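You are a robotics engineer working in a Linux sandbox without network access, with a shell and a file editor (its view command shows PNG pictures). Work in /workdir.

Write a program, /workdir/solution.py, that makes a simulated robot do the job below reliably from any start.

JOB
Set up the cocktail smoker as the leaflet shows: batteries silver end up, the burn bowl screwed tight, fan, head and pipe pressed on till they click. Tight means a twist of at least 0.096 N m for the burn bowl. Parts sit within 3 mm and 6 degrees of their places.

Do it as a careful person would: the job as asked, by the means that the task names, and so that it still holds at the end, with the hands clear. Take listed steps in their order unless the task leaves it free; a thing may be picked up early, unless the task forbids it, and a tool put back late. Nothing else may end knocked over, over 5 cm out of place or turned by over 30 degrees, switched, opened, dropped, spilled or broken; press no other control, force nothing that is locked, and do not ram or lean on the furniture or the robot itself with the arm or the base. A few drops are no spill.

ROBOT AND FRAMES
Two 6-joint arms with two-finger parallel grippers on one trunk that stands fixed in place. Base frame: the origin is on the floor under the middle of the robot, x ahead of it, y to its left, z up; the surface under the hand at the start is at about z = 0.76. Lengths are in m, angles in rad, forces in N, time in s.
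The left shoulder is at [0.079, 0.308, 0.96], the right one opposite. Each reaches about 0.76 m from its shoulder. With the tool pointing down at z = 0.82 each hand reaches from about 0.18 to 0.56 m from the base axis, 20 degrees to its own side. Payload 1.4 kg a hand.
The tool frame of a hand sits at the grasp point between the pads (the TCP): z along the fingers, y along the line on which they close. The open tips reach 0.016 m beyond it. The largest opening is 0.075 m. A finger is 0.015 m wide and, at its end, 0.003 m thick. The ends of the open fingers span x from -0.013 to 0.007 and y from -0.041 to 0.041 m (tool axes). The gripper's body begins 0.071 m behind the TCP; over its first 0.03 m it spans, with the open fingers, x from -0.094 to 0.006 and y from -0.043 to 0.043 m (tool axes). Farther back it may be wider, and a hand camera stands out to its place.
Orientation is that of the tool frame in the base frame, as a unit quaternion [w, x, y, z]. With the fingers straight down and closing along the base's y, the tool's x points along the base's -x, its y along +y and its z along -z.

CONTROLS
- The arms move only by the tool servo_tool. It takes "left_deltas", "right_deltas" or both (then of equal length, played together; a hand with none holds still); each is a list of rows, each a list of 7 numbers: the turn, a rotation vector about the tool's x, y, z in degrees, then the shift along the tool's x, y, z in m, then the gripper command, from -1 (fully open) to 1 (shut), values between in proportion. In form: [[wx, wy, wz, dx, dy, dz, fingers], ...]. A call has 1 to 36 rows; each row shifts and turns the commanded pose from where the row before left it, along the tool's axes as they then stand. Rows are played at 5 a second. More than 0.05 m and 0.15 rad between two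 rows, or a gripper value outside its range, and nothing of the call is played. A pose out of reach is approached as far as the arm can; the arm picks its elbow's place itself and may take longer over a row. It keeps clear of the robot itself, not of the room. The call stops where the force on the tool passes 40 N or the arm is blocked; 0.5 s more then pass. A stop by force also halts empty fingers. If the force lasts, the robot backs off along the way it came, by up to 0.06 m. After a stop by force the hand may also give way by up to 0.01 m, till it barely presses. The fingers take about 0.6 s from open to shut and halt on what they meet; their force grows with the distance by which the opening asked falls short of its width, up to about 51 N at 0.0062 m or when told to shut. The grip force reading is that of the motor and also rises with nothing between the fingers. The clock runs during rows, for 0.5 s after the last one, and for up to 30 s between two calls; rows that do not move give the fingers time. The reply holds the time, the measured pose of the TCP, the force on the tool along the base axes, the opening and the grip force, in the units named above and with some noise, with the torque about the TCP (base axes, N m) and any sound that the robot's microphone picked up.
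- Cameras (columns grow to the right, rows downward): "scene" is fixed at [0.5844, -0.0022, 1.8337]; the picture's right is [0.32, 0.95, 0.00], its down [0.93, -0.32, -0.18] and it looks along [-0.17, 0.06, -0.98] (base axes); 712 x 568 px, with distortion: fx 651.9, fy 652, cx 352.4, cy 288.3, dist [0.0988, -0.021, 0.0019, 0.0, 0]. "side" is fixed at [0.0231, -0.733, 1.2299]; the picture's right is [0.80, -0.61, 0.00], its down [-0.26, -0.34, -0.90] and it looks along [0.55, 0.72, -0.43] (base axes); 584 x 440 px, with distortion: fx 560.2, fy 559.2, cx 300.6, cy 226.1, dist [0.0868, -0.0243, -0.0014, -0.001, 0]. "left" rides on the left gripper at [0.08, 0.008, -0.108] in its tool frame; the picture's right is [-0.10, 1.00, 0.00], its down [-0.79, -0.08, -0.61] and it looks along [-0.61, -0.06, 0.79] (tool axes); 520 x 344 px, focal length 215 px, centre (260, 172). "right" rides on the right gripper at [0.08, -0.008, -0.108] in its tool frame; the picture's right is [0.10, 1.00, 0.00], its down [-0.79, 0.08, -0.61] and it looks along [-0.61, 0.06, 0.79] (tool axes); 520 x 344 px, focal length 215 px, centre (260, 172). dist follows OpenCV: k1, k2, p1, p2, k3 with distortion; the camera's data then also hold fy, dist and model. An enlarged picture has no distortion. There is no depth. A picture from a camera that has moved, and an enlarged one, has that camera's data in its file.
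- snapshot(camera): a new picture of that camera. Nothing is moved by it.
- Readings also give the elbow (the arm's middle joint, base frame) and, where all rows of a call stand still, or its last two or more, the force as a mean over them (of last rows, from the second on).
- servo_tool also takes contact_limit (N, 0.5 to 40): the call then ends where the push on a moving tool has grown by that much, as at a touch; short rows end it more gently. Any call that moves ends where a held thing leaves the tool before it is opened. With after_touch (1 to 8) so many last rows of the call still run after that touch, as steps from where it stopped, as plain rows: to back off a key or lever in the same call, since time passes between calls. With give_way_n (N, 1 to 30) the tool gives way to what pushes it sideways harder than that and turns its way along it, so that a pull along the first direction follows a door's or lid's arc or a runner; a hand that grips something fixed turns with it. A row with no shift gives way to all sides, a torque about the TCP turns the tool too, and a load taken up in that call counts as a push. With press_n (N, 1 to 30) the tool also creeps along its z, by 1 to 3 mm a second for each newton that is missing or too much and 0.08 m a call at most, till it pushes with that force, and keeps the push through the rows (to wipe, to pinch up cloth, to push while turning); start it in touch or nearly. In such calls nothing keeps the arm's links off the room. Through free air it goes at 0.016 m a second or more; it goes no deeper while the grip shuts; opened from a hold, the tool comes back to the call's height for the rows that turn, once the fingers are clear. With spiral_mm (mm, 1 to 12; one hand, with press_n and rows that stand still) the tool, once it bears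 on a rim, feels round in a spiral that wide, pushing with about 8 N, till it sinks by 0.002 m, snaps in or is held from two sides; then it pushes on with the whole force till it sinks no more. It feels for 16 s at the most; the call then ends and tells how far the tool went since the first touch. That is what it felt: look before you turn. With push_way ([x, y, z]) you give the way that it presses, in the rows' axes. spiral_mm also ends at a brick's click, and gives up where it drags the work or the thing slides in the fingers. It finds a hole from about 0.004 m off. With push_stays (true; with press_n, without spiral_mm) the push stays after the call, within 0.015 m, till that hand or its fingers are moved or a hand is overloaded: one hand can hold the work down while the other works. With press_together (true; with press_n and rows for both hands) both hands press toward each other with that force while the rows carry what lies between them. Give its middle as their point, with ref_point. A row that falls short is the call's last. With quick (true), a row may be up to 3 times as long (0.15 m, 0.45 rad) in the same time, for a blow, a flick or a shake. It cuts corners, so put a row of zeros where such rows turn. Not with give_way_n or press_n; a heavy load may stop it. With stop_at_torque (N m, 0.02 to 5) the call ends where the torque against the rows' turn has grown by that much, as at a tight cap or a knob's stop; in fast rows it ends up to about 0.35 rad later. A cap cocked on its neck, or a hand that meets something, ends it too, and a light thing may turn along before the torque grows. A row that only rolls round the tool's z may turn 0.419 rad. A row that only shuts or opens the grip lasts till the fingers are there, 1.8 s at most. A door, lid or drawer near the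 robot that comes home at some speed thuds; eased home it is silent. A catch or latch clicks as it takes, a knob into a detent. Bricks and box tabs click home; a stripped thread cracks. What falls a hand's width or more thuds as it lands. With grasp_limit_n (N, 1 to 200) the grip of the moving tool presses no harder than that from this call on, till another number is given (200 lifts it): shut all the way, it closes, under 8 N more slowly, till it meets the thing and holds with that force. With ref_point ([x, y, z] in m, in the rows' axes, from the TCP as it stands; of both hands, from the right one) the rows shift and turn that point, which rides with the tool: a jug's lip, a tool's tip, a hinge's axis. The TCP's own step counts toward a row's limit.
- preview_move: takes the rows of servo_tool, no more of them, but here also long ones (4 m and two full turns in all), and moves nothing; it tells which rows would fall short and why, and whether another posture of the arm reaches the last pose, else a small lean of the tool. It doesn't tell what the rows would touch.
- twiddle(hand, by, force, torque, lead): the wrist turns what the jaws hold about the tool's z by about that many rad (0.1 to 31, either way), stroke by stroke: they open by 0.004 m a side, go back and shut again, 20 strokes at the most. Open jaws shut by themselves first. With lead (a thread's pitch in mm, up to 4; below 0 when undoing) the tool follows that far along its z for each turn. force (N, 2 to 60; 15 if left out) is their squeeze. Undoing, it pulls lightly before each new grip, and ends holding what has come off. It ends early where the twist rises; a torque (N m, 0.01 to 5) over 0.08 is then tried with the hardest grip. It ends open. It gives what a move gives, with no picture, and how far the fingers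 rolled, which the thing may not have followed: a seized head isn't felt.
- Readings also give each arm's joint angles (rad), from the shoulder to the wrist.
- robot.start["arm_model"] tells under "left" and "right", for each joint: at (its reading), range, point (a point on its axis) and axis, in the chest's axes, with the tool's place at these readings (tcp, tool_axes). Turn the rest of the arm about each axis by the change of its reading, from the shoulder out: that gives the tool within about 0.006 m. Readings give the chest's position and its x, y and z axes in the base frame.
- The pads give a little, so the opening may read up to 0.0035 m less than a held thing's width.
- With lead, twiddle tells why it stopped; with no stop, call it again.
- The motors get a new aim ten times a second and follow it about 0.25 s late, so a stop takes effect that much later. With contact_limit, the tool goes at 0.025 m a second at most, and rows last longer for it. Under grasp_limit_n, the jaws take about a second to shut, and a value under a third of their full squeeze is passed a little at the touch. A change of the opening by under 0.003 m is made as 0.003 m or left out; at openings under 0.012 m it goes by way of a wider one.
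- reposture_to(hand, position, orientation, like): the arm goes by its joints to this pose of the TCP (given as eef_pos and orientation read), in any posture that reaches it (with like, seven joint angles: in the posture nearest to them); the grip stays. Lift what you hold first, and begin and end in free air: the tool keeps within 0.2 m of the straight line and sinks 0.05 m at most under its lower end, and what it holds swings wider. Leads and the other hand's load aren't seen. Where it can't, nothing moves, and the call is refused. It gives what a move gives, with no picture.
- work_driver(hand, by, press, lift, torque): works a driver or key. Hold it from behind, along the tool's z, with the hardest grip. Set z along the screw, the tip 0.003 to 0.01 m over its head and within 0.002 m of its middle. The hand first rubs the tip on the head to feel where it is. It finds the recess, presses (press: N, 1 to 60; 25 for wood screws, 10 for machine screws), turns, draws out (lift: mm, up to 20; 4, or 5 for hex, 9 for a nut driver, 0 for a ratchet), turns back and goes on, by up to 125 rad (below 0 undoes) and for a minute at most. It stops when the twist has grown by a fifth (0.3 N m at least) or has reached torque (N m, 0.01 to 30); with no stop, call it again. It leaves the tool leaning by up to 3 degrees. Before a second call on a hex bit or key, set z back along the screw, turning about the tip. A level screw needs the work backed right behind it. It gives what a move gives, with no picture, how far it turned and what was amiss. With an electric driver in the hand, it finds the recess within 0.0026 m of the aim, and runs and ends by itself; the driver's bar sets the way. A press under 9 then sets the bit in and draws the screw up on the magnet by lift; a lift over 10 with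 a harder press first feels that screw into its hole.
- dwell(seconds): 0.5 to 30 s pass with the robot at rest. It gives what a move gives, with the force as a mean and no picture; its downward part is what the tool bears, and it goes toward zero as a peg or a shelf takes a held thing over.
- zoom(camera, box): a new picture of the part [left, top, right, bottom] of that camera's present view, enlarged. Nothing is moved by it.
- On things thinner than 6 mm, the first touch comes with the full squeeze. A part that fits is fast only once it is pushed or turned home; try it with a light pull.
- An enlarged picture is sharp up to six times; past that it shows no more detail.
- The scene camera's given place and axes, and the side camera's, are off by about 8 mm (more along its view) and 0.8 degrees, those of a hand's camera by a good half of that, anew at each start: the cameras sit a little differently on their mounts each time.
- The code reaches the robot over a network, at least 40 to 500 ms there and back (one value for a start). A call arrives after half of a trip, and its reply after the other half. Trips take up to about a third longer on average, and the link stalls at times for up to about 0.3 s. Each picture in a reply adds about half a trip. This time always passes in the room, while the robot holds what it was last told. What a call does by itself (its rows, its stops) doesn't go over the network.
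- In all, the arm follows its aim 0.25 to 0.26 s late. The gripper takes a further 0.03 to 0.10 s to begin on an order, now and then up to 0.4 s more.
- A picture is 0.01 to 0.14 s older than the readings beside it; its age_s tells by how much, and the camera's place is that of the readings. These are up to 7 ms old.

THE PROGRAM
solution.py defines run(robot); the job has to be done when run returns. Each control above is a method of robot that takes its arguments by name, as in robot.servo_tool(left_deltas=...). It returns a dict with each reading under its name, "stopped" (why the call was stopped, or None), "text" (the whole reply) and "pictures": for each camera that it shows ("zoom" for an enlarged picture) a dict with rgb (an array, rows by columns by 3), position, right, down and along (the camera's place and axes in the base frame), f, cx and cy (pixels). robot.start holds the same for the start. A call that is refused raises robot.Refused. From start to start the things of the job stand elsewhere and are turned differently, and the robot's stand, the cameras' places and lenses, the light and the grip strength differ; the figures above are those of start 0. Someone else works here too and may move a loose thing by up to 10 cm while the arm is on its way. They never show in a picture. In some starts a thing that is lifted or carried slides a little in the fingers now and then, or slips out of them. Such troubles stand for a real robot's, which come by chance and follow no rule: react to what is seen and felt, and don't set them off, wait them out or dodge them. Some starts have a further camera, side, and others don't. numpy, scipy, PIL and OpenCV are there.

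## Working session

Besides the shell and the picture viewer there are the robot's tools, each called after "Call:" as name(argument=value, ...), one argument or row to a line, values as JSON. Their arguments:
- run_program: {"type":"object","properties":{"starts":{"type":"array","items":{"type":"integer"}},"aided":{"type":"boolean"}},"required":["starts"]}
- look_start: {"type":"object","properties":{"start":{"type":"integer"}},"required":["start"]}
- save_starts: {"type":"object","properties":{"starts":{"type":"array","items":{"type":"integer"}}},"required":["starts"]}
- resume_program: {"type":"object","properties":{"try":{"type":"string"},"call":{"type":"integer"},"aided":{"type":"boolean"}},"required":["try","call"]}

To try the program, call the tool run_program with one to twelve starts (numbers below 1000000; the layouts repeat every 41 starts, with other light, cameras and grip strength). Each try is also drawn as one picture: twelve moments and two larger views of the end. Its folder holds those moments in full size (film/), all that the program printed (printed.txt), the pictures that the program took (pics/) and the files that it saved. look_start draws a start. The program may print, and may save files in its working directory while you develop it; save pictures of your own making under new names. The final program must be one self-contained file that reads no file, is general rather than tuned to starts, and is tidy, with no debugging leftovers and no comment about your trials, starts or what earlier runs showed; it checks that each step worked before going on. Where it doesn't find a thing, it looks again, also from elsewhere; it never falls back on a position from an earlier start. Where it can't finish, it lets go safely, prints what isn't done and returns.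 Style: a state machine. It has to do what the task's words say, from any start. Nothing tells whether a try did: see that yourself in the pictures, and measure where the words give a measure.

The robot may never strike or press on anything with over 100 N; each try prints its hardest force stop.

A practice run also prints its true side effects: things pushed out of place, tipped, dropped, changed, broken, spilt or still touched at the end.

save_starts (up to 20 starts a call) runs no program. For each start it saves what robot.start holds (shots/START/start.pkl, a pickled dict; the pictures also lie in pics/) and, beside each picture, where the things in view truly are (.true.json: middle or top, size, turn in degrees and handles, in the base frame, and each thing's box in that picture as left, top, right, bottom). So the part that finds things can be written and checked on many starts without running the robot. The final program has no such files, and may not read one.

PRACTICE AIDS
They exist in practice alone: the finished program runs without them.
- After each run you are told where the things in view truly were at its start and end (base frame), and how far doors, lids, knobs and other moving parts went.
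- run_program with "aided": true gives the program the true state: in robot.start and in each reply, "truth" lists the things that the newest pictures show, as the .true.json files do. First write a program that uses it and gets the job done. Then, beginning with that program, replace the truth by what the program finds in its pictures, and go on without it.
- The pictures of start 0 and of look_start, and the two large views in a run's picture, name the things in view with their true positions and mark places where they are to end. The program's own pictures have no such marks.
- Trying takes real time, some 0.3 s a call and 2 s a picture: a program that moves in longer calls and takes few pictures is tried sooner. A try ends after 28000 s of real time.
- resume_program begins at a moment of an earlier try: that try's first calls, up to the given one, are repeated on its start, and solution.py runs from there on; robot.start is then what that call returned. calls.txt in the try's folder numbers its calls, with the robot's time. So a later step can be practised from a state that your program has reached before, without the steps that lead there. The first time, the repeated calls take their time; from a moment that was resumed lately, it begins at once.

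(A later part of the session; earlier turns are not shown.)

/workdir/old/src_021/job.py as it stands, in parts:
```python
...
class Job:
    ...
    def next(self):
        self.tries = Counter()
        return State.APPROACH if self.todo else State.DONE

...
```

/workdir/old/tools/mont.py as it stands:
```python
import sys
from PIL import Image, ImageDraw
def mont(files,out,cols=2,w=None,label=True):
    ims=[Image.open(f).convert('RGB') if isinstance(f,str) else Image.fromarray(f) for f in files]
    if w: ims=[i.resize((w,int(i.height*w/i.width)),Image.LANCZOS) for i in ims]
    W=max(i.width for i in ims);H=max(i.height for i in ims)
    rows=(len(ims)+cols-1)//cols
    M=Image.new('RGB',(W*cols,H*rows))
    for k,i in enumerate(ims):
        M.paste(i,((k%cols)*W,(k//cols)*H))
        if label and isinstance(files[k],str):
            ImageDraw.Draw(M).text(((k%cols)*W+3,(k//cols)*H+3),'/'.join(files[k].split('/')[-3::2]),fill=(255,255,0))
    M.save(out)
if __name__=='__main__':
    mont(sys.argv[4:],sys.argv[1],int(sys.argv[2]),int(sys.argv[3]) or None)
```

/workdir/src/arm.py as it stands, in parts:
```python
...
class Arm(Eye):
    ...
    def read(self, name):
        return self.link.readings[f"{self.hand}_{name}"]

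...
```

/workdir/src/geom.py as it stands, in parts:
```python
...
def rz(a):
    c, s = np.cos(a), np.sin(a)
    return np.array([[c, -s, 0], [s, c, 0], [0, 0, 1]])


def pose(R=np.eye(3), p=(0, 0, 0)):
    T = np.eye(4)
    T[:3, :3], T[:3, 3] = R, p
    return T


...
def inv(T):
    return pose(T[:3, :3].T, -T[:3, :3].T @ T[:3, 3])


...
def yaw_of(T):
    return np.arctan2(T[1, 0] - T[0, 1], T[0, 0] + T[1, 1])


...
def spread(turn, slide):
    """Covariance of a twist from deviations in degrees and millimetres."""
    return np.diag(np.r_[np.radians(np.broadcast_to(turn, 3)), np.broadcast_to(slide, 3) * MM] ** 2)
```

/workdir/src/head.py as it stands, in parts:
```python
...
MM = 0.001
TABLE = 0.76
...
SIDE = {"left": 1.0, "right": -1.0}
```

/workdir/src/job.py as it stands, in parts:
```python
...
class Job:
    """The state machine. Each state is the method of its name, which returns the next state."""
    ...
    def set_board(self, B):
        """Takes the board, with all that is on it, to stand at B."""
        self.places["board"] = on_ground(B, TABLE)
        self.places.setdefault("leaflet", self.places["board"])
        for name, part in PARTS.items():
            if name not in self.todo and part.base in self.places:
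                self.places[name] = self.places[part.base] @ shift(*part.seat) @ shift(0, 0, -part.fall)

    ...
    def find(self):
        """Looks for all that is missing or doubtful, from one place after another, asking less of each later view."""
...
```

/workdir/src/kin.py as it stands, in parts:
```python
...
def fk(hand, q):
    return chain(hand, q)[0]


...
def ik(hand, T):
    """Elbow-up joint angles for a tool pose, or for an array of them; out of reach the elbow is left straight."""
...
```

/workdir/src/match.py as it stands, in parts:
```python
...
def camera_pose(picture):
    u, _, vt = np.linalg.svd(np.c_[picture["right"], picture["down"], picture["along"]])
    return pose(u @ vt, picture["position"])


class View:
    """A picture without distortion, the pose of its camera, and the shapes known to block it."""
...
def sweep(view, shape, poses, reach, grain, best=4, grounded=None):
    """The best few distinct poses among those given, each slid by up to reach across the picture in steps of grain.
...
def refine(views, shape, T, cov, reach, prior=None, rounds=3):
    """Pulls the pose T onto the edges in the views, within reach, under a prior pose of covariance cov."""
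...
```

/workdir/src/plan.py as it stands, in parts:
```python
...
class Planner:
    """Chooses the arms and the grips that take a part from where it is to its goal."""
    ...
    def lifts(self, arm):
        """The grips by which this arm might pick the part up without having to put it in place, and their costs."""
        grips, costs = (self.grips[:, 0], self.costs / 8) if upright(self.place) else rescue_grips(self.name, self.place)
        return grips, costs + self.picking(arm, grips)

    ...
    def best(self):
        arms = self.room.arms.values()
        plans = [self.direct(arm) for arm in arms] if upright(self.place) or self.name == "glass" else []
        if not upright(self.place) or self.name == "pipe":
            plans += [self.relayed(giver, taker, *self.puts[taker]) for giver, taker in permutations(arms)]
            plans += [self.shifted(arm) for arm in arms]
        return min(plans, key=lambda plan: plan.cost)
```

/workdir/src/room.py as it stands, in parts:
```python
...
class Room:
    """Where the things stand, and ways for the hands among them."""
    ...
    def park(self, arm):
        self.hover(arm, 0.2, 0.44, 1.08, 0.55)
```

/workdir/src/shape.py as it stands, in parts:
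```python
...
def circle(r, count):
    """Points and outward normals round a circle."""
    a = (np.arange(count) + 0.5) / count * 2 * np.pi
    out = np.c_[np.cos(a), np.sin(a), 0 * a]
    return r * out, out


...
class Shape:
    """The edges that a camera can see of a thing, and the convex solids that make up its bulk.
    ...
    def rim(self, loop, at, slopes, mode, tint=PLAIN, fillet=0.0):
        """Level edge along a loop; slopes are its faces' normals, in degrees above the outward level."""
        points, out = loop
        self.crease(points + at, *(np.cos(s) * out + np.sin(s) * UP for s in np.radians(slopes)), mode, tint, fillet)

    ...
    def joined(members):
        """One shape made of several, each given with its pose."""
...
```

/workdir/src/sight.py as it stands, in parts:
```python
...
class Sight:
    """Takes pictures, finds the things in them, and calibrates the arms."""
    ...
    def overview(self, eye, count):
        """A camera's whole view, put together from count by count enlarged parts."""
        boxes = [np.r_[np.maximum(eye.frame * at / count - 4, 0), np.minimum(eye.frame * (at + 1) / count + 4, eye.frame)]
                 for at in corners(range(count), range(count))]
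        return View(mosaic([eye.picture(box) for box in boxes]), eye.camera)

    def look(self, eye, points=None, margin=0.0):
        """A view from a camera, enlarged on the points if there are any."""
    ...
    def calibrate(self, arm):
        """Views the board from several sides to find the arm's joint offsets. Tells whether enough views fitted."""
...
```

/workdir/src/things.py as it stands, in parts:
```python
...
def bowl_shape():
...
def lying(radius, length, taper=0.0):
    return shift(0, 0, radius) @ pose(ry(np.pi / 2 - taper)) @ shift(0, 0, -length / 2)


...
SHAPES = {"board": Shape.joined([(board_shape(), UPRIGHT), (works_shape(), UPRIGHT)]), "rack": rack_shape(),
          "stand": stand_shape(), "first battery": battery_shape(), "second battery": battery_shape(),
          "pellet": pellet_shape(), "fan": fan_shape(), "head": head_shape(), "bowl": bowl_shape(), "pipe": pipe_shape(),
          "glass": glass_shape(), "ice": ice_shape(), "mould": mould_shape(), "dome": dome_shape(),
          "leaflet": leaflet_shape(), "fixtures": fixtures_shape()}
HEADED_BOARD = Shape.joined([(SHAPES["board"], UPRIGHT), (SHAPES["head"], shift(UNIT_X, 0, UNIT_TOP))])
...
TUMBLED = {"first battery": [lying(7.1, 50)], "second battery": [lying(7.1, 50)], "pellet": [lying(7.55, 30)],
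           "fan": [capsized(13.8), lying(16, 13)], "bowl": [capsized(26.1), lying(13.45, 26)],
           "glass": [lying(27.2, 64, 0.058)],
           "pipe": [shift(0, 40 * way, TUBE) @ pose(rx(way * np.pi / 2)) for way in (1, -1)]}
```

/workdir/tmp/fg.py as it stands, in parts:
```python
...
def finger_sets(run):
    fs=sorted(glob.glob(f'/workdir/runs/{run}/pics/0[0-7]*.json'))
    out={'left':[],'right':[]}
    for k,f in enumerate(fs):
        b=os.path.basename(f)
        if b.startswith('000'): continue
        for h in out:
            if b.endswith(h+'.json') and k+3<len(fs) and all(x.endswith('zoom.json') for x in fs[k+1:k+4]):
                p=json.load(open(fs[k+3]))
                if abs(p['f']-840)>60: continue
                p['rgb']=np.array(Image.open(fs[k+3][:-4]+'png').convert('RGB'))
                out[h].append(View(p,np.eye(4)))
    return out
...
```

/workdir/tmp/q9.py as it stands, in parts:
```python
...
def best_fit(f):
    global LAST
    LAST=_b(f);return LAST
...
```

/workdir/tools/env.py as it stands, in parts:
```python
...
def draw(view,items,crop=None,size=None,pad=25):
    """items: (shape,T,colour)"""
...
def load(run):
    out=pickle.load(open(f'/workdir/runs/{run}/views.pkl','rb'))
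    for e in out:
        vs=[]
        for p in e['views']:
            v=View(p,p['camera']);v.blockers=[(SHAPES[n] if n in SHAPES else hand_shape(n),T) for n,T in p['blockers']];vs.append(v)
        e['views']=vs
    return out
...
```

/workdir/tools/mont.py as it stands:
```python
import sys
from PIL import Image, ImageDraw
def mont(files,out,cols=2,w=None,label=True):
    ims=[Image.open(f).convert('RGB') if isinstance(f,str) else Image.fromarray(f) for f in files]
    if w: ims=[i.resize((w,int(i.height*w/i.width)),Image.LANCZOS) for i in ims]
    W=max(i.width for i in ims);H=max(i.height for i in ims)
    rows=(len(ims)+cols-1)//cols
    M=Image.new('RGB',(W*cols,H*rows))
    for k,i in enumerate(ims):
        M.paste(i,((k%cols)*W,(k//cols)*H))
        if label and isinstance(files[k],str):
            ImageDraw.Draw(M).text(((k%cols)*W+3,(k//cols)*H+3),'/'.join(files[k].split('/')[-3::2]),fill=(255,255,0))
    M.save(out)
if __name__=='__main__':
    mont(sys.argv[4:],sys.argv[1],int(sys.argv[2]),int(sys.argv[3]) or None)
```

View /workdir/tmp/a.png

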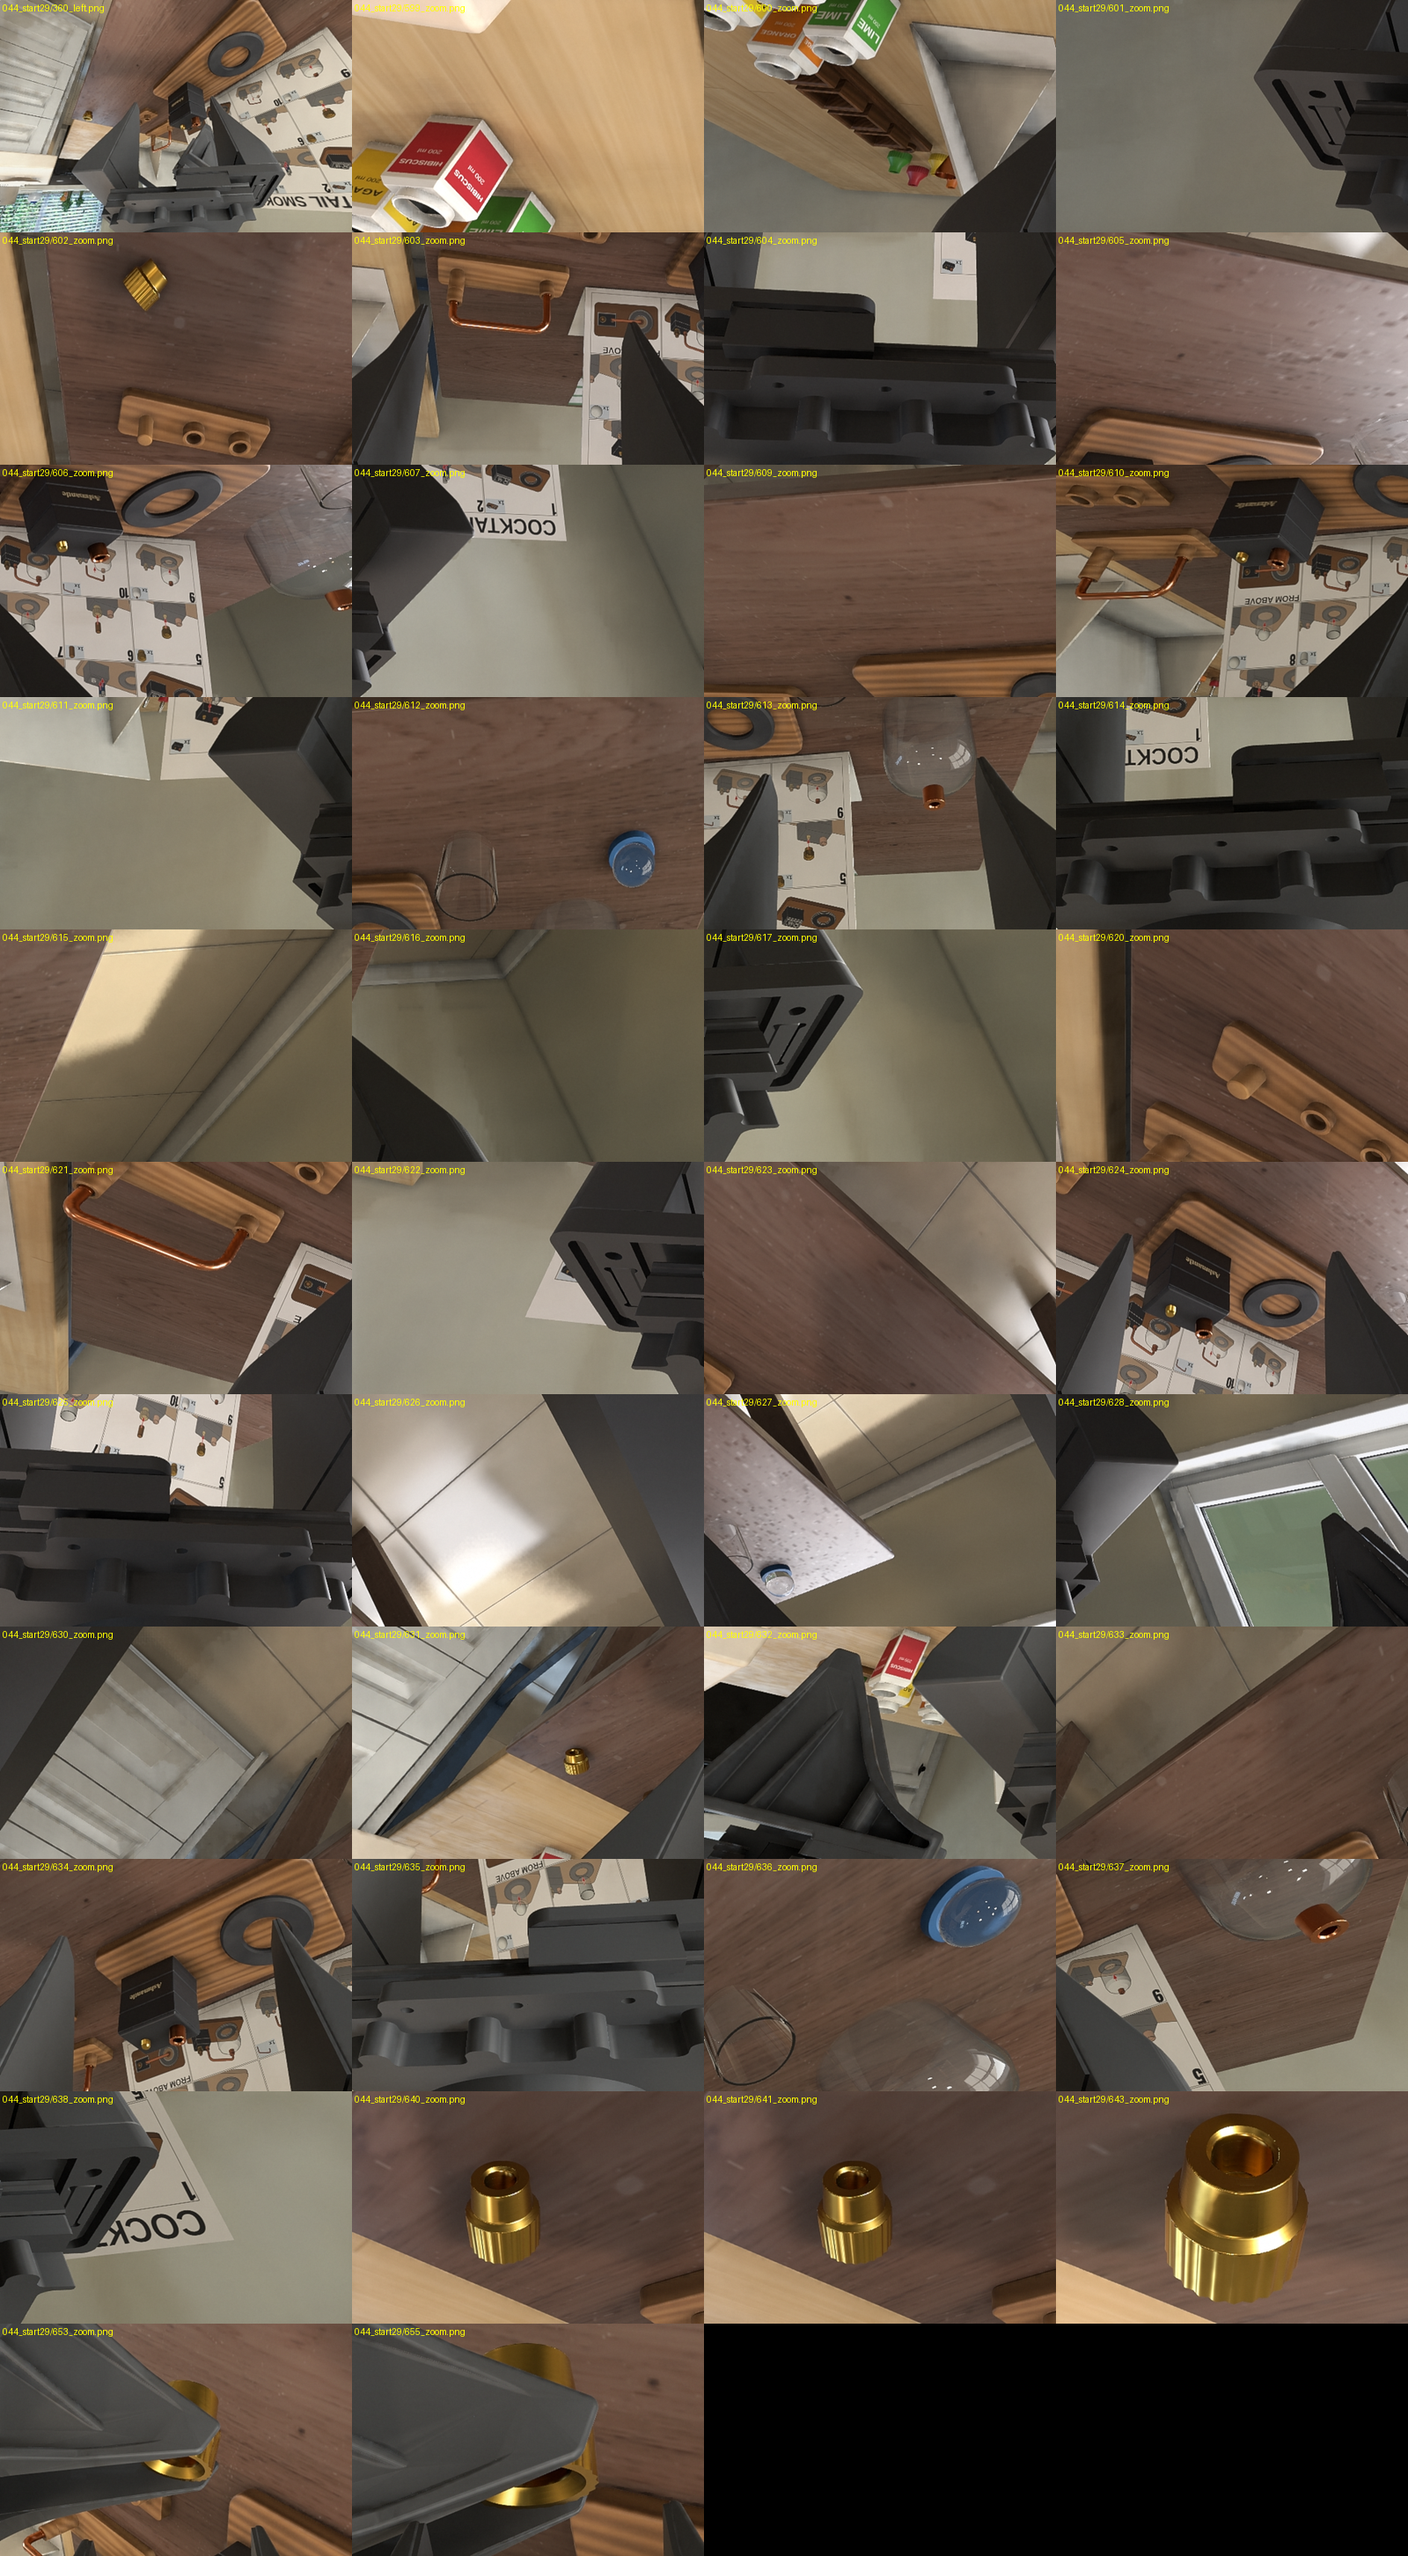

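```bash
cd /workdir && python - <<'E'
import json,glob,os,numpy as np
fs=sorted(glob.glob('runs/044_start29/pics/*.json'),key=lambda f:int(os.path.basename(f).split('_')[0]))
last=None
for f in fs:
    n=int(os.path.basename(f).split('_')[0])
    if 255<n<700:
        j=json.load(open(f)); p=np.round(j['position'],3) if 'position' in j else list(j)
        if last is None or np.any(p!=last): print(os.path.basename(f),p,end=' | ')
        last=p
E
echo; sed -n '340,372p;445,460p' runs/044_start29/calls.txt | tr '\n' ';'
```

```text
256_zoom.json [ 0.432 -0.08   0.949] | 260_zoom.json [0.256 0.083 0.956] | 261_right.json [ 0.433 -0.083  0.935] | 266_zoom.json [0.256 0.083 0.956] | 267_right.json [ 0.433 -0.085  0.936] | 281_left.json [0.256 0.083 0.956] | 285_right.json [ 0.433 -0.084  0.943] | 291_zoom.json [ 0.291 -0.264  0.904] | 295_zoom.json [-0.022  0.13   2.156] | 306_zoom.json [ 0.29  -0.201  0.901] | 309_zoom.json [ 0.291 -0.197  0.874] | 318_right.json [ 0.436 -0.068  0.955] | 321_left.json [0.327 0.189 1.011] | 325_zoom.json [ 0.436 -0.068  0.955] | 331_zoom.json [0.327 0.189 1.011] | 332_right.json [ 0.439 -0.065  0.938] | 342_zoom.json [0.327 0.189 1.011] | 343_right.json [ 0.438 -0.063  0.939] | 360_left.json [0.327 0.189 1.011] | 364_right.json [ 0.437 -0.059  0.956] | 381_left.json [0.327 0.189 1.011] | 385_right.json [ 0.441 -0.092  0.965] | 390_zoom.json [ 0.249 -0.291  0.895] | 392_zoom.json [ 0.248 -0.293  0.867] | 402_zoom.json [-0.022  0.13   2.156] | 412_zoom.json [ 0.221 -0.3    1.119] | 423_zoom.json [-0.022  0.13   2.156] | 433_zoom.json [ 0.218 -0.3    1.12 ] | 443_zoom.json [-0.022  0.13   2.156] | 454_zoom.json [ 0.219 -0.299  1.12 ] | 456_zoom.json [ 0.219 -0.298  1.12 ] | 464_zoom.json [-0.022  0.13   2.156] | 474_zoom.json [ 0.218 -0.299  1.12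 ] | 484_zoom.json [-0.022  0.13   2.156] | 495_zoom.json [ 0.218 -0.3    1.12 ] | 505_zoom.json [-0.022  0.13   2.156] | 515_zoom.json [ 0.217 -0.301  1.118] | 525_zoom.json [0.206 0.296 1.122] | 536_zoom.json [ 0.245 -0.187  1.113] | 547_zoom.json [-0.022  0.13   2.156] | 557_zoom.json [ 0.219 -0.298  1.12 ] | 567_zoom.json [0.205 0.297 1.118] | 578_zoom.json [ 0.246 -0.188  1.11 ] | 589_zoom.json [-0.022  0.13   2.156] | 599_zoom.json [ 0.219 -0.3    1.12 ] | 609_zoom.json [0.206 0.296 1.12 ] | 620_zoom.json [ 0.247 -0.188  1.11 ] | 630_zoom.json [0.235 0.191 1.114] | 640_zoom.json [ 0.308 -0.201  0.877] | 643_zoom.json [ 0.294 -0.223  0.847] | 653_zoom.json [0.246 0.19  1.092] | 655_zoom.json [0.247 0.154 1.079] | 672_zoom.json [0.252 0.179 1.073] | 674_zoom.json [0.251 0.172 1.068] | 687_left.json [0.429 0.029 0.956] | 691_right.json [ 0.354 -0.29   0.983] | 
340 428.1 s servo_tool;341 429.9 s servo_tool;342 431.6 s servo_tool;343 433.2 s servo_tool;344 434.6 s servo_tool;345 436.6 s servo_tool;346 438.1 s servo_tool;347 438.2 s snapshot;348 438.4 s zoom;349 438.5 s zoom;350 438.7 s zoom;351 438.8 s snapshot;352 439.0 s zoom;353 439.1 s zoom;354 439.2 s zoom;355 445.3 s servo_tool;356 445.4 s zoom;357 447.1 s servo_tool;358 447.2 s zoom;359 449.1 s servo_tool;360 451.9 s servo_tool;361 453.5 s servo_tool;362 455.4 s servo_tool;363 457.5 s servo_tool;364 459.1 s servo_tool;365 462.4 s servo_tool;366 466.7 s servo_tool;367 466.8 s zoom;368 466.9 s zoom;369 467.0 s zoom;370 467.1 s zoom;371 467.2 s zoom;372 467.3 s zoom;445 516.2 s zoom;446 523.9 s servo_tool;447 523.9 s zoom;448 524.0 s zoom;449 524.1 s zoom;450 524.2 s zoom;451 524.3 s zoom;452 524.4 s zoom;453 524.5 s zoom;454 524.6 s zoom;455 524.7 s zoom;456 529.6 s servo_tool;457 529.7 s zoom;458 529.8 s zoom;459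 529.9 s zoom;460 530.0 s zoom;
```

```bash
cd /workdir && cat tools/mock.py | head -70; cat runs/044_start29/pics/640_zoom.json; echo; cat runs/044_start29/pics/000_right.json; ls runs/044_start29/pics | sort -n | head -12; cat tools/ed.py; cat tmp/v.py
```

```text
# kinematic mock for exercising the state logic: python tools/mock.py START [drop:name noclick ...]
import sys
ARGS=sys.argv[2:];K=int(sys.argv[1]);__name__='x'
exec(open('/workdir/tmp/t6.py').read())
TRUE=dict(mkjob(K).places);TRUE.setdefault('mould',TRUE['ice']@shift(0,0,-3));rng=np.random.default_rng(K)
class Mock:
    class Refused(Exception): pass
    def __init__(s):
        s.start=pickle.load(open(f'/workdir/shots/{K}/start.pkl','rb'));s.r={k:v for k,v in s.start.items() if k!='pictures'};s.held={};s.cmd={};s.turn=0;s.drops=[a[5:] for a in ARGS if a.startswith('drop:')];s.pics=0
    def T(s,h):
        w,x,y,z=s.r[h+'_orientation'];return pose(Rotation.from_quat([x,y,z,w]).as_matrix(),s.r[h+'_eef_pos'])
    def servo_tool(s,left_deltas=None,right_deltas=None,**o):
        h='left' if left_deltas else 'right';rows=left_deltas or right_deltas;arm=J.arms[h]
        T=s.cmd.get(h,s.T(h))
        for r in rows:
            assert np.linalg.norm(r[3:6])<=.05 and np.linalg.norm(np.radians(r[:3]))<=.15
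            T=T@pose(rot(np.radians(r[:3])),r[3:6])
        s.cmd[h]=T
        s.r=dict(s.r,stopped=None,text='');s.r['t']+=.2*len(rows)+.8
        if STATE in('press','poke') and len(rows)==6:
            if 'noclick' not in ARGS or STATE=='poke': s.r['text']='heard: snap' if J.part.clicks else ''
            return s.r
        T=fk(h,ik(h,T)-arm.way*FRICTION-arm.sag)
        x,y,z,w=Rotation.from_matrix(T[:3,:3]).as_quat();s.r[h+'_orientation']=[w,x,y,z];s.r[h+'_eef_pos']=T[:3,3]
        ask=(1-rows[-1][6])/2*75
        if h in s.held:
            n,G=s.held[h];TRUE[n]=T@G
            if ask>0:
                del s.held[h]
                if STATE in('screw','tighten','release'): TRUE[n]=J.goal
                if n=='ice' and STATE=='release': TRUE[n]=TRUE[n]@shift(0,0,-38)
            elif STATE=='carry' and n.split()[0] in s.drops:
                s.drops.remove(n.split()[0]);del s.held[h];rests=TUMBLED.get(n,[UPRIGHT])
                while 1:
                    P=pose(rz(rng.uniform(0,7)),[rng.uniform(.38,.58),rng.uniform(.15,.4)*SIDE[h],TABLE])@rests[rng.integers(len(rests))]
                    if J.room.clearance(apply(P,SHAPES[n].points),[(SHAPES[m],B) for m,B in J.places.items()])>.005: break
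                TRUE[n]=P;s.r['stopped']='the held thing left the tool';print('   dropped',P[:3,3],P[:3,2])
        elif ask==0 and J.todo and STATE!='poke' and STATE in('grasp','hand_over','screw','tighten'): s.held[h]=J.name,inv(T)@TRUE[J.name]
        s.r[h+'_grip_width']=(PARTS[s.held[h][0]].width-1 if h in s.held else ask)*MM
        if 'stop_at_torque' in o:
            s.turn+=1
            if s.turn>8: s.r['stopped']='the torque grew'
        if s.r['stopped']: s.cmd.pop(h) if 'one' in ARGS else s.cmd.clear()
        return s.r
def ov(s,eye,n): R.pics+=n*n
Sight.overview=ov
class NoView: matte=lambda s:s
Sight.look=lambda s,*a:setattr(R,'pics',R.pics+1) or NoView()
Sight.survey=lambda s,view,layouts,sh,m:s.room.places.update({n:TRUE[n] for n in layouts[0]}) or .22
Sight.register=lambda s,v:s.room.places.update(board=TRUE["board"]) or True
Sight.calibrate_scene=lambda s:0
Sight.calibrate=lambda s,arm:True
Sight.board_for=lambda s,arm:TRUE['board']
Sight.views_of=lambda s,*a:setattr(R,'pics',R.pics+6)
Sight.locate=lambda s,views,name,g,reach,slack,lies=0:Fit(TRUE[name],None,float(gap(TRUE[name],g[0])[0]<reach+.02 and not('blind:'+name.split()[0] in ARGS and STATE=='align') and not('miss' in ARGS and STATE=='hand_over' and not J.visits[State.PUT_DOWN])),0,0)
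_aim=Arm.aim
Arm.aim=lambda s,q,*a:_aim(s,q)
STATE=''
def wrap_state(n):
    f=getattr(Job,n)
    def g(j):
        global STATE
        STATE=n;r=f(j)
        if n=='approach': p=j.plan;print('\n%s t=%.0f'%(j.name,R.r['t']),p.arm and (p.arm.hand,'%.1f'%p.cost,ht(p.pick),ht(p.put)),p.taker and (ht(p.meeting@inv(j.places[j.name])@p.pick),ht(p.meeting@p.grip)),end=': ')
        if n=='carry': print(j.other.tool[:3,3],ht(j.other.tool),'%.0f'%(1e3*j.room.clearance(apply(j.other.tool,hand_skin(75)),[(hand_shape(75),j.arm.tool)])),end=' ')
        if n=='put_down': print(TRUE[j.name][:3,3],ht(j.arm.tool),end=' ')
        if n!='choose': print(n,end=' ',flush=True)
        return r
    setattr(Job,n,g)
for st in State:
{"position": [0.3081, -0.2012, 0.8767], "right": [0.764, 0.6448, -0.0225], "down": [0.1769, -0.1758, 0.9684], "along": [0.6204, -0.7439, -0.2483], "f": 670.7, "cx": 241.9, "cy": 442.1, "age_s": 0.047}
{"position": [0.1581, -0.4987, 1.096], "right": [-0.0943, 0.9954, -0.0151], "down": [0.7886, 0.084, 0.6091], "along": [0.6076, 0.0455, -0.793], "f": 215.4, "cx": 260.0, "cy": 172.0, "age_s": 0.04}000_left.json
000_left.png
000_right.json
000_right.png
000_scene.json
000_scene.png
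000_side.json
000_side.png
004_zoom.json
004_zoom.png
005_zoom.json
005_zoom.png
def sub(f,a,b,n=1):
    f='/workdir/src/'+f+'.py' if '/' not in f else f
    s=open(f).read();assert s.count(a)>=1,(f,a);open(f,'w').write(s.replace(a,b) if n==0 else s.replace(a,b,n))
def cut(f,a,b,new):
    f='/workdir/src/'+f+'.py' if '/' not in f else f
    s=open(f).read();i=s.index(a);j=s.index(b,i+1) if b else len(s);open(f,'w').write(s[:i]+new+s[j:])
exec(open('/workdir/tools/env.py').read())
run,pat=sys.argv[1:3];sel=eval(sys.argv[3]) if len(sys.argv)>3 else slice(None)
es=[e for e in load(run) if pat in e['tag']]
es=[es[i] for i in sel] if isinstance(sel,(list,tuple)) else es[sel]
show(es,cols=int(sys.argv[4]) if len(sys.argv)>4 else 3,size=int(sys.argv[5]) if len(sys.argv)>5 else 440)
```

```bash
cd /workdir && cat tools/env.py | head -40; cat > tools/replay.py <<'E'
# offline: recalibrate from a final-build run's pics; then helper functions to look at later pictures
import json,glob,os,pickle,sys
from PIL import Image
exec(open('/workdir/tools/env.py').read())
class Rep:
    class Refused(Exception): pass
    def __init__(s,run):
        s.d=f'/workdir/runs/{run}/pics/'
        s.fs=sorted([os.path.basename(f)[:-5] for f in glob.glob(s.d+'*.json')],key=lambda f:int(f.split('_')[0]))
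        s.fs=[f for f in s.fs if not f.startswith('000')];s.i=0
        st=pickle.load(open('/workdir/shots/0/start.pkl','rb'));s.M={}
        for h in SIDE:
            w,x,y,z=st[h+'_orientation'];s.M[h]=inv(pose(Rotation.from_quat([x,y,z,w]).as_matrix(),st[h+'_eef_pos']))@camera_pose(st['pictures'][h])
        s.start={'pictures':{c:s.pic('000_'+c) for c in ('left','right','scene')},'t':0,'stopped':None,'text':''}
        s.r=s.start
        for h in SIDE: s.put(h,s.start['pictures'][h]);s.r[h+'_grip_width']=.075
    def pic(s,f):
        j=json.load(open(s.d+f+'.json'));j['rgb']=np.array(Image.open(s.d+f+'.png').convert('RGB'));return j
    def put(s,h,p):
        T=camera_pose(p)@inv(s.M[h]);x,y,z,w=Rotation.from_matrix(T[:3,:3]).as_quat();s.r[h+'_orientation']=[w,x,y,z];s.r[h+'_eef_pos']=T[:3,3]
    def seek(s,n): s.i=next(i for i,f in enumerate(s.fs) if int(f.split('_')[0])>=n)
    def nxt(s,c):
        p=s.pic(s.fs[s.i]);s.i+=1
        if c in SIDE: s.put(c,p)
        return p
    def snapshot(s,camera): return {'pictures':{camera:s.nxt(camera)}}
    def zoom(s,camera,box): return {'pictures':{'zoom':s.nxt(camera)}}
def replay(run):
    R=Rep(run);J=Job(R)
    def travel(s,arm,T,margin=0):
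        T=fk(arm.hand,ik(arm.hand,T)-arm.offsets);x,y,z,w=Rotation.from_matrix(T[:3,:3]).as_quat();R.r[arm.hand+'_orientation']=[w,x,y,z];R.r[arm.hand+'_eef_pos']=T[:3,3];R.r[arm.hand+'_grip_width']=arm.opening*MM
    Room.travel=travel
    J.find();J.calibrate();J.find()
    return R,J
E
cat > tmp/r29.py <<'E'
exec(open('/workdir/tools/replay.py').read())
R,J=replay('044_start29')
for n,T in J.places.items(): print(n,T[:3,3]*1e3,np.degrees(yaw_of(T)))
for a in J.arms.values(): print(a.offsets)
J.todo=J.todo[4:];J.untouched=set(J.todo[1:]);J.set_board(J.places['board']);J.sight.landmark=HEADED_BOARD
del J.places['bowl'];J.arm=J.arms['right']
R.seek(402)
f=Sight.spot
def g(s,*a):
    r=f(s,*a);print('  spot %.2f'%r.support,r.pose[:3,3]*1e3,np.degrees(yaw_of(r.pose)));return r
Sight.spot=g
print(J.find(),J.places['bowl'])
pickle.dump((J.places,{h:(a.offsets,a.mount) for h,a in J.arms.items()}),open('/workdir/tmp/r29.pkl','wb'))
P=Planner(J.room,'bowl',J.goal,[]);print(P.best())
for a in J.arms.values(): print(a.hand,P.lifts(a)[1])
E
python tmp/r29.py
```

```text
import pickle,time,os,sys,json
for f in open('/workdir/src/ORDER').read().split():
    exec(compile(open('/workdir/src/'+f+'.py').read(),f+'.py','exec'))
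sys.path.insert(0,'/workdir/tools')
from mont import mont
np.set_printoptions(precision=2,suppress=True,linewidth=200)
def draw(view,items,crop=None,size=None,pad=25):
    """items: (shape,T,colour)"""
    trs=[(view.trace(s,T),c) for s,T,c in items]
    im=np.uint8(np.clip(view.rgb,0,255));o=np.zeros(2);k=1
    if crop is not None:
        px=np.vstack([trs[i][0].pixels for i in crop])
        if len(px):
            c=(px.min(0)+px.max(0))/2;r=(px.max(0)-px.min(0)).max()/2+pad
            o=np.maximum(c-r,0).astype(int);e=(c+r).astype(int);im=im[o[1]:e[1],o[0]:e[0]]
    if size:
        k=size/max(im.shape[:2]);im=cv2.resize(im,None,fx=k,fy=k,interpolation=cv2.INTER_CUBIC if k>1 else cv2.INTER_AREA)
    im=np.ascontiguousarray(im)
    for t,c in trs:
        for p in t.pixels:
            q=np.round((p-o+.5)*k-.5).astype(int)
            if 0<=q[0]<im.shape[1]-1 and 0<=q[1]<im.shape[0]-1: im[q[1]:q[1]+2,q[0]:q[0]+2]=c
    return im
NAMES={'oak pellet':'pellet','rocks glass':'glass','ice ball':'ice','smoke dome':'dome','fan wheel':'fan','smoker head':'head','burn bowl':'bowl','smoke pipe':'pipe','ice mould':'mould','smoker board':'board','leaflet':'leaflet'}
def true_poses(truth):
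    out={};nb=0
    for t in truth:
        n=NAMES.get(t['name'])
        if t['name']=='battery': n=('first battery','second battery')[nb];nb+=1
        if t['name']=='parts holder': n='rack' if t['size'][2]<.04 else 'stand'
        if n is None or 'centre' not in t: continue
        out[n]=pose(rz(np.radians(t['yaw']+(180 if n=='stand' else 0))),[*t['centre'][:2],t['foot_top_z'][0]])
    if 'rack' not in out and 'pellet' in out: out['rack']=out['pellet']@shift(-52,0,-14)
    if 'stand' not in out and 'pipe' in out: out['stand']=out['pipe']@shift(0,0,-14)
    return out
def load(run):
    out=pickle.load(open(f'/workdir/runs/{run}/views.pkl','rb'))
    for e in out:
        vs=[]
        for p in e['views']:
leaflet [559.54  44.69 760.  ] -92.31012832030615
board [559.54  44.69 760.  ] -92.31012832030615
stand [ 645.66 -304.85  760.  ] 86.25567012140841
pipe [ 645.66 -304.85  775.3 ] 86.25567012140841
head [ 410.01 -244.19  760.  ] -90.9523623699832
fan [429.91 -96.47 760.  ] 33.97983580253215
mould [493.91 393.7  760.  ] 3.1923426295343697e-06
ice [493.91 393.7  763.  ] 3.1923426295343697e-06
rack [ 527.78 -268.73  760.  ] -98.40863045776744
first battery [ 535.39 -217.29  774.  ] -98.40863045776744
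second battery [ 527.78 -268.73  774.  ] -98.40863045776744
pellet [ 520.18 -320.17  774.  ] -98.40863045776744
bowl [ 372.93 -314.93  760.  ] 1.7651531670041e-06
dome [604.61 338.12 760.  ] 1.8188123071637388e-07
glass [471.73 215.39 760.  ] 1.3649625414807558e-06
[ 0.02 -0.01  0.01 -0.07 -0.06 -0.14]
[-0.02  0.   -0.    0.01  0.04 -0.02]
  spot 0.56 [ 388.67 -318.53  759.88] 7.418637977041421e-06
  spot 0.75 [658.49 355.52 759.96] -2.0440532551910744e-08
  spot 0.66 [ 386.72 -322.45  760.21] 50.8877042079025
  spot 0.49 [753.25 568.46 760.45] -3.518803207835964e-07
  spot 0.70 [756.3  573.28 760.1 ] 4.122900826537347e-09
  spot 0.84 [745.39 564.11 759.95] -0.28437379381667605
State.CHOOSE [[ 0.    0.    1.    0.73]
 [-0.    1.   -0.    0.56]
 [-1.    0.    0.    0.77]
 [ 0.    0.    0.    1.  ]]
Plan(cost=inf, arm=None, pick=None, put=None, taker=None, meeting=None, grip=None)
left [inf inf inf inf inf inf inf inf inf inf inf inf inf inf inf inf inf inf inf inf inf inf inf inf inf inf inf inf inf inf]
right [inf inf inf inf inf inf inf inf inf inf inf inf inf inf inf inf inf inf inf inf inf inf inf inf inf inf inf inf inf inf]
```

```bash
cd /workdir && cat > tmp/r29b.py <<'E'
exec(open('/workdir/tools/replay.py').read())
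R=Rep('044_start29');J=Job(R)
pl,cal=pickle.load(open('/workdir/tmp/r29.pkl','rb'))
R,J=replay('044_start29')
J.todo=J.todo[4:];J.untouched=set(J.todo[1:]);J.set_board(J.places['board']);J.sight.landmark=HEADED_BOARD
del J.places['bowl'];J.arm=J.arms['right']
R.seek(402)
f=Sight.spot;ims=[]
def g(s,view,shape,*a):
    r=f(s,view,shape,*a);print('  spot %.2f'%r.support,r.pose[:3,3]*1e3,np.degrees(yaw_of(r.pose)));ims.append(draw(view,[(shape,r.pose,(0,255,0))],[0],300,35));return r
Sight.spot=g
print(J.find(),J.places['bowl'][:3,3])
mont(ims,'/workdir/tmp/a.png',3)
E
python tmp/r29b.py
```

```text
  spot 0.56 [ 388.67 -318.53  759.88] 7.418637977041421e-06
  spot 0.75 [658.49 355.52 759.96] -2.0440532551910744e-08
  spot 0.66 [ 386.72 -322.45  760.21] 50.8877042079025
  spot 0.49 [753.25 568.46 760.45] -3.518803207835964e-07
  spot 0.70 [756.3  573.28 760.1 ] 4.122900826537347e-09
  spot 0.84 [745.39 564.11 759.95] -0.28437379381667605
State.CHOOSE [0.73 0.56 0.77]
```

View /workdir/tmp/a.png

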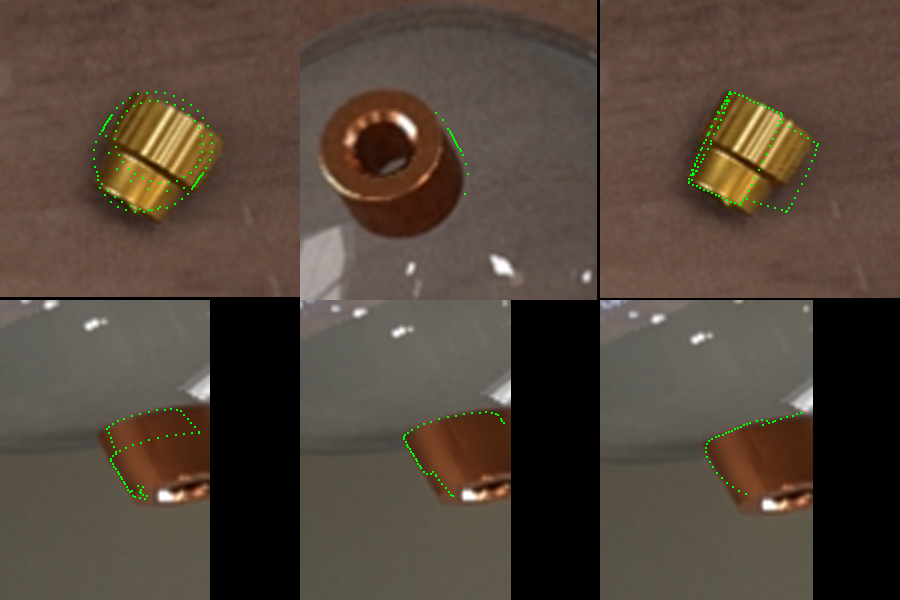

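```bash
cd /workdir && cat > tmp/r29c.py <<'E'
exec(open('/workdir/tools/replay.py').read())
R,J=replay('044_start29')
J.todo=J.todo[4:];J.untouched=set(J.todo[1:]);J.set_board(J.places['board']);J.sight.landmark=HEADED_BOARD
del J.places['bowl'];J.arm=J.arms['right']
for a in J.arms.values(): J.room.park(a)
R.seek(402);v0=J.sight.overview(J.sight.scene,3);v1=J.sight.overview(J.arm,3)
R.seek(640);v2=J.sight.look(J.arm)
for v in (v0,v1,v2): v.blockers=[]
S=Shape.joined([(SHAPES['bowl'],TUMBLED['bowl'][1])]);ims=[]
for v in (v0,v1,v2):
    res=[]
    for a in range(0,360,12):
        T=pose(rz(np.radians(a)),[.387,-.32,TABLE])
        f=best_fit([refine([v],S,T,spread((.3,.3,6),(6,6,2)),.006,rounds=4) for T in sweep(v,S,[T],.02,1.5*MM,2,copy)])
        res.append(f)
    print(' '.join('%.0f:%.2f'%(np.degrees(yaw_of(f.pose)),f.support) for f in res))
    ims.append(draw(v,[(S,best_fit(res).pose,(0,255,0))],[0],400,20))
    print([ (round(np.degrees(yaw_of(T))),(T[:2,3]*1e3).round()) for T in sweep(v,S,[pose(rz(np.radians(a)),[.387,-.32,TABLE]) for a in range(0,360,12)],.05,1.5*MM,8,copy)])
mont(ims,'/workdir/tmp/a.png',3)
E
python tmp/r29c.py
```

```text
3:0.42 22:0.43 28:0.51 39:0.59 50:0.67 51:0.66 68:0.53 78:0.51 88:0.46 116:0.49 117:0.50 141:0.54 145:0.50 152:0.49 160:0.42 -174:0.43 -160:0.48 -147:0.65 -147:0.66 -134:0.64 -123:0.53 -117:0.57 -94:0.46 -85:0.43 -71:0.49 -50:0.66 -49:0.65 -44:0.65 -33:0.46 -9:0.48
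[(-48, array([ 387., -320.])), (60, array([ 388., -323.])), (48, array([ 387., -321.])), (-36, array([ 387., -320.])), (-144, array([ 390., -320.])), (-156, array([ 391., -321.])), (-132, array([ 388., -320.])), (-60, array([ 387., -319.]))]
-2:0.32 14:0.36 36:0.46 41:0.51 50:0.54 56:0.46 75:0.38 84:0.37 96:0.39 99:0.38 120:0.33 128:0.35 148:0.39 157:0.40 162:0.41 -174:0.38 -164:0.43 -150:0.50 -136:0.56 -134:0.58 -131:0.54 -118:0.43 -100:0.34 -85:0.34 -67:0.37 -56:0.42 -43:0.49 -39:0.54 -31:0.43 -19:0.40
[(-36, array([ 386., -325.])), (-48, array([ 386., -323.])), (60, array([ 386., -326.])), (-144, array([ 389., -325.])), (48, array([ 386., -326.])), (-132, array([ 389., -323.])), (-156, array([ 389., -325.])), (-24, array([ 386., -325.]))]
-5:0.30 13:0.37 32:0.34 42:0.39 45:0.38 56:0.35 72:0.36 80:0.36 90:0.36 113:0.39 127:0.46 130:0.50 135:0.48 147:0.43 172:0.36 -177:0.36 -163:0.31 -147:0.36 -149:0.38 -131:0.31 -122:0.31 -107:0.29 -99:0.30 -79:0.30 -64:0.37 -51:0.62 -50:0.58 -49:0.61 -29:0.46 -23:0.41
[(-48, array([ 385., -325.])), (144, array([ 391., -330.])), (132, array([ 390., -331.])), (-60, array([ 387., -327.])), (-36, array([ 384., -326.])), (120, array([ 391., -334.])), (108, array([ 389., -335.])), (156, array([ 389., -328.]))]
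```

View /workdir/tmp/a.png

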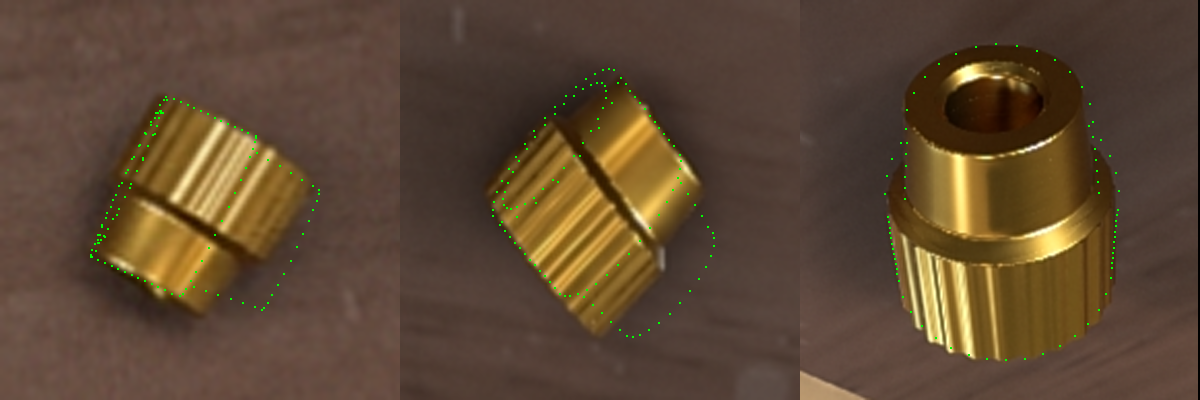

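```bash
cd /workdir && cat > tmp/r29d.py <<'E'
exec(open('/workdir/tools/replay.py').read())
R,J=replay('044_start29')
for a in J.arms.values(): J.room.park(a)
A=J.arms['right'];L=J.arms['left'];V=[]
for n,e in ((402,J.sight.scene),(412,A),(536,A),(525,L),(630,L)): R.seek(n);V.append(J.sight.overview(e,3))
for n in (640,643): R.seek(n);V.append(J.sight.look(A))
pickle.dump([dict(rgb=np.uint8(v.rgb),f=v.f,cx=v.centre[0]+.5,cy=v.centre[1]+.5,camera=v.camera) for v in V],open('/workdir/tmp/lb.pkl','wb'))
E
python tmp/r29d.py; cat > tmp/r29e.py <<'E'
exec(open('/workdir/tools/env.py').read())
V=[View(p,p['camera']) for p in pickle.load(open('/workdir/tmp/lb.pkl','rb'))]
s=bowl_shape()
s.rim(circle(10.05, 20), (0, 0, 0), (0, -90), "both")
s.rim(circle(5.6, 20), (0, 0, 0), (-135, -90), "any")
s.rim(circle(11.2, 36), (0, 0, 10.1), (-6, -50), "both")
s.rim(circle(13.45, 36), (0, 0, 11.8), (0, -50), "both")
ims=[]
for v in V[5:]+V[:2]:
    fs=[]
    for t in (0,.15,.28):
        T=pose(rz(np.radians(-50)),[.387,-.322,TABLE])@lying(13.45,26,t)
        f=best_fit([refine([v],s,T,spread(4,6),.003,rounds=4) for T in sweep(v,s,[T],.02,.8*MM,3,copy)]);fs.append(f)
        print(t,'%.2f'%f.support,f.pose[:3,3]*1e3,np.degrees(np.arcsin(f.pose[2,2])))
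    ims.append(draw(v,[(s,best_fit(fs).pose,(0,255,0))],[0],600,20))
mont(ims,'/workdir/tmp/a.png',2)
E
python tmp/r29e.py
```

```text
0 0.56 [ 376.18 -314.57  772.78] 4.666623578971555
0.15 0.78 [ 378.14 -318.1   767.59] 17.190884489637643
0.28 0.77 [ 378.19 -318.17  767.51] 17.39542574689187
0 0.42 [ 374.55 -312.93  773.42] 5.0071049830918275
0.15 0.64 [ 378.17 -316.88  767.99] 17.88893262843386
0.28 0.64 [ 378.18 -316.89  767.98] 17.928466622949788
0 0.66 [ 376.98 -307.37  773.53] 4.503408902060977
0.15 0.78 [ 380.23 -311.9   766.69] 21.87899497366928
0.28 0.79 [ 380.48 -312.17  765.92] 22.259018870820462
0 0.82 [ 381.94 -315.28  760.91] 17.339126912867563
0.15 0.82 [ 381.66 -315.3   761.53] 17.944282779974262
0.28 0.81 [ 381.57 -315.32  761.69] 18.243422060522953
```

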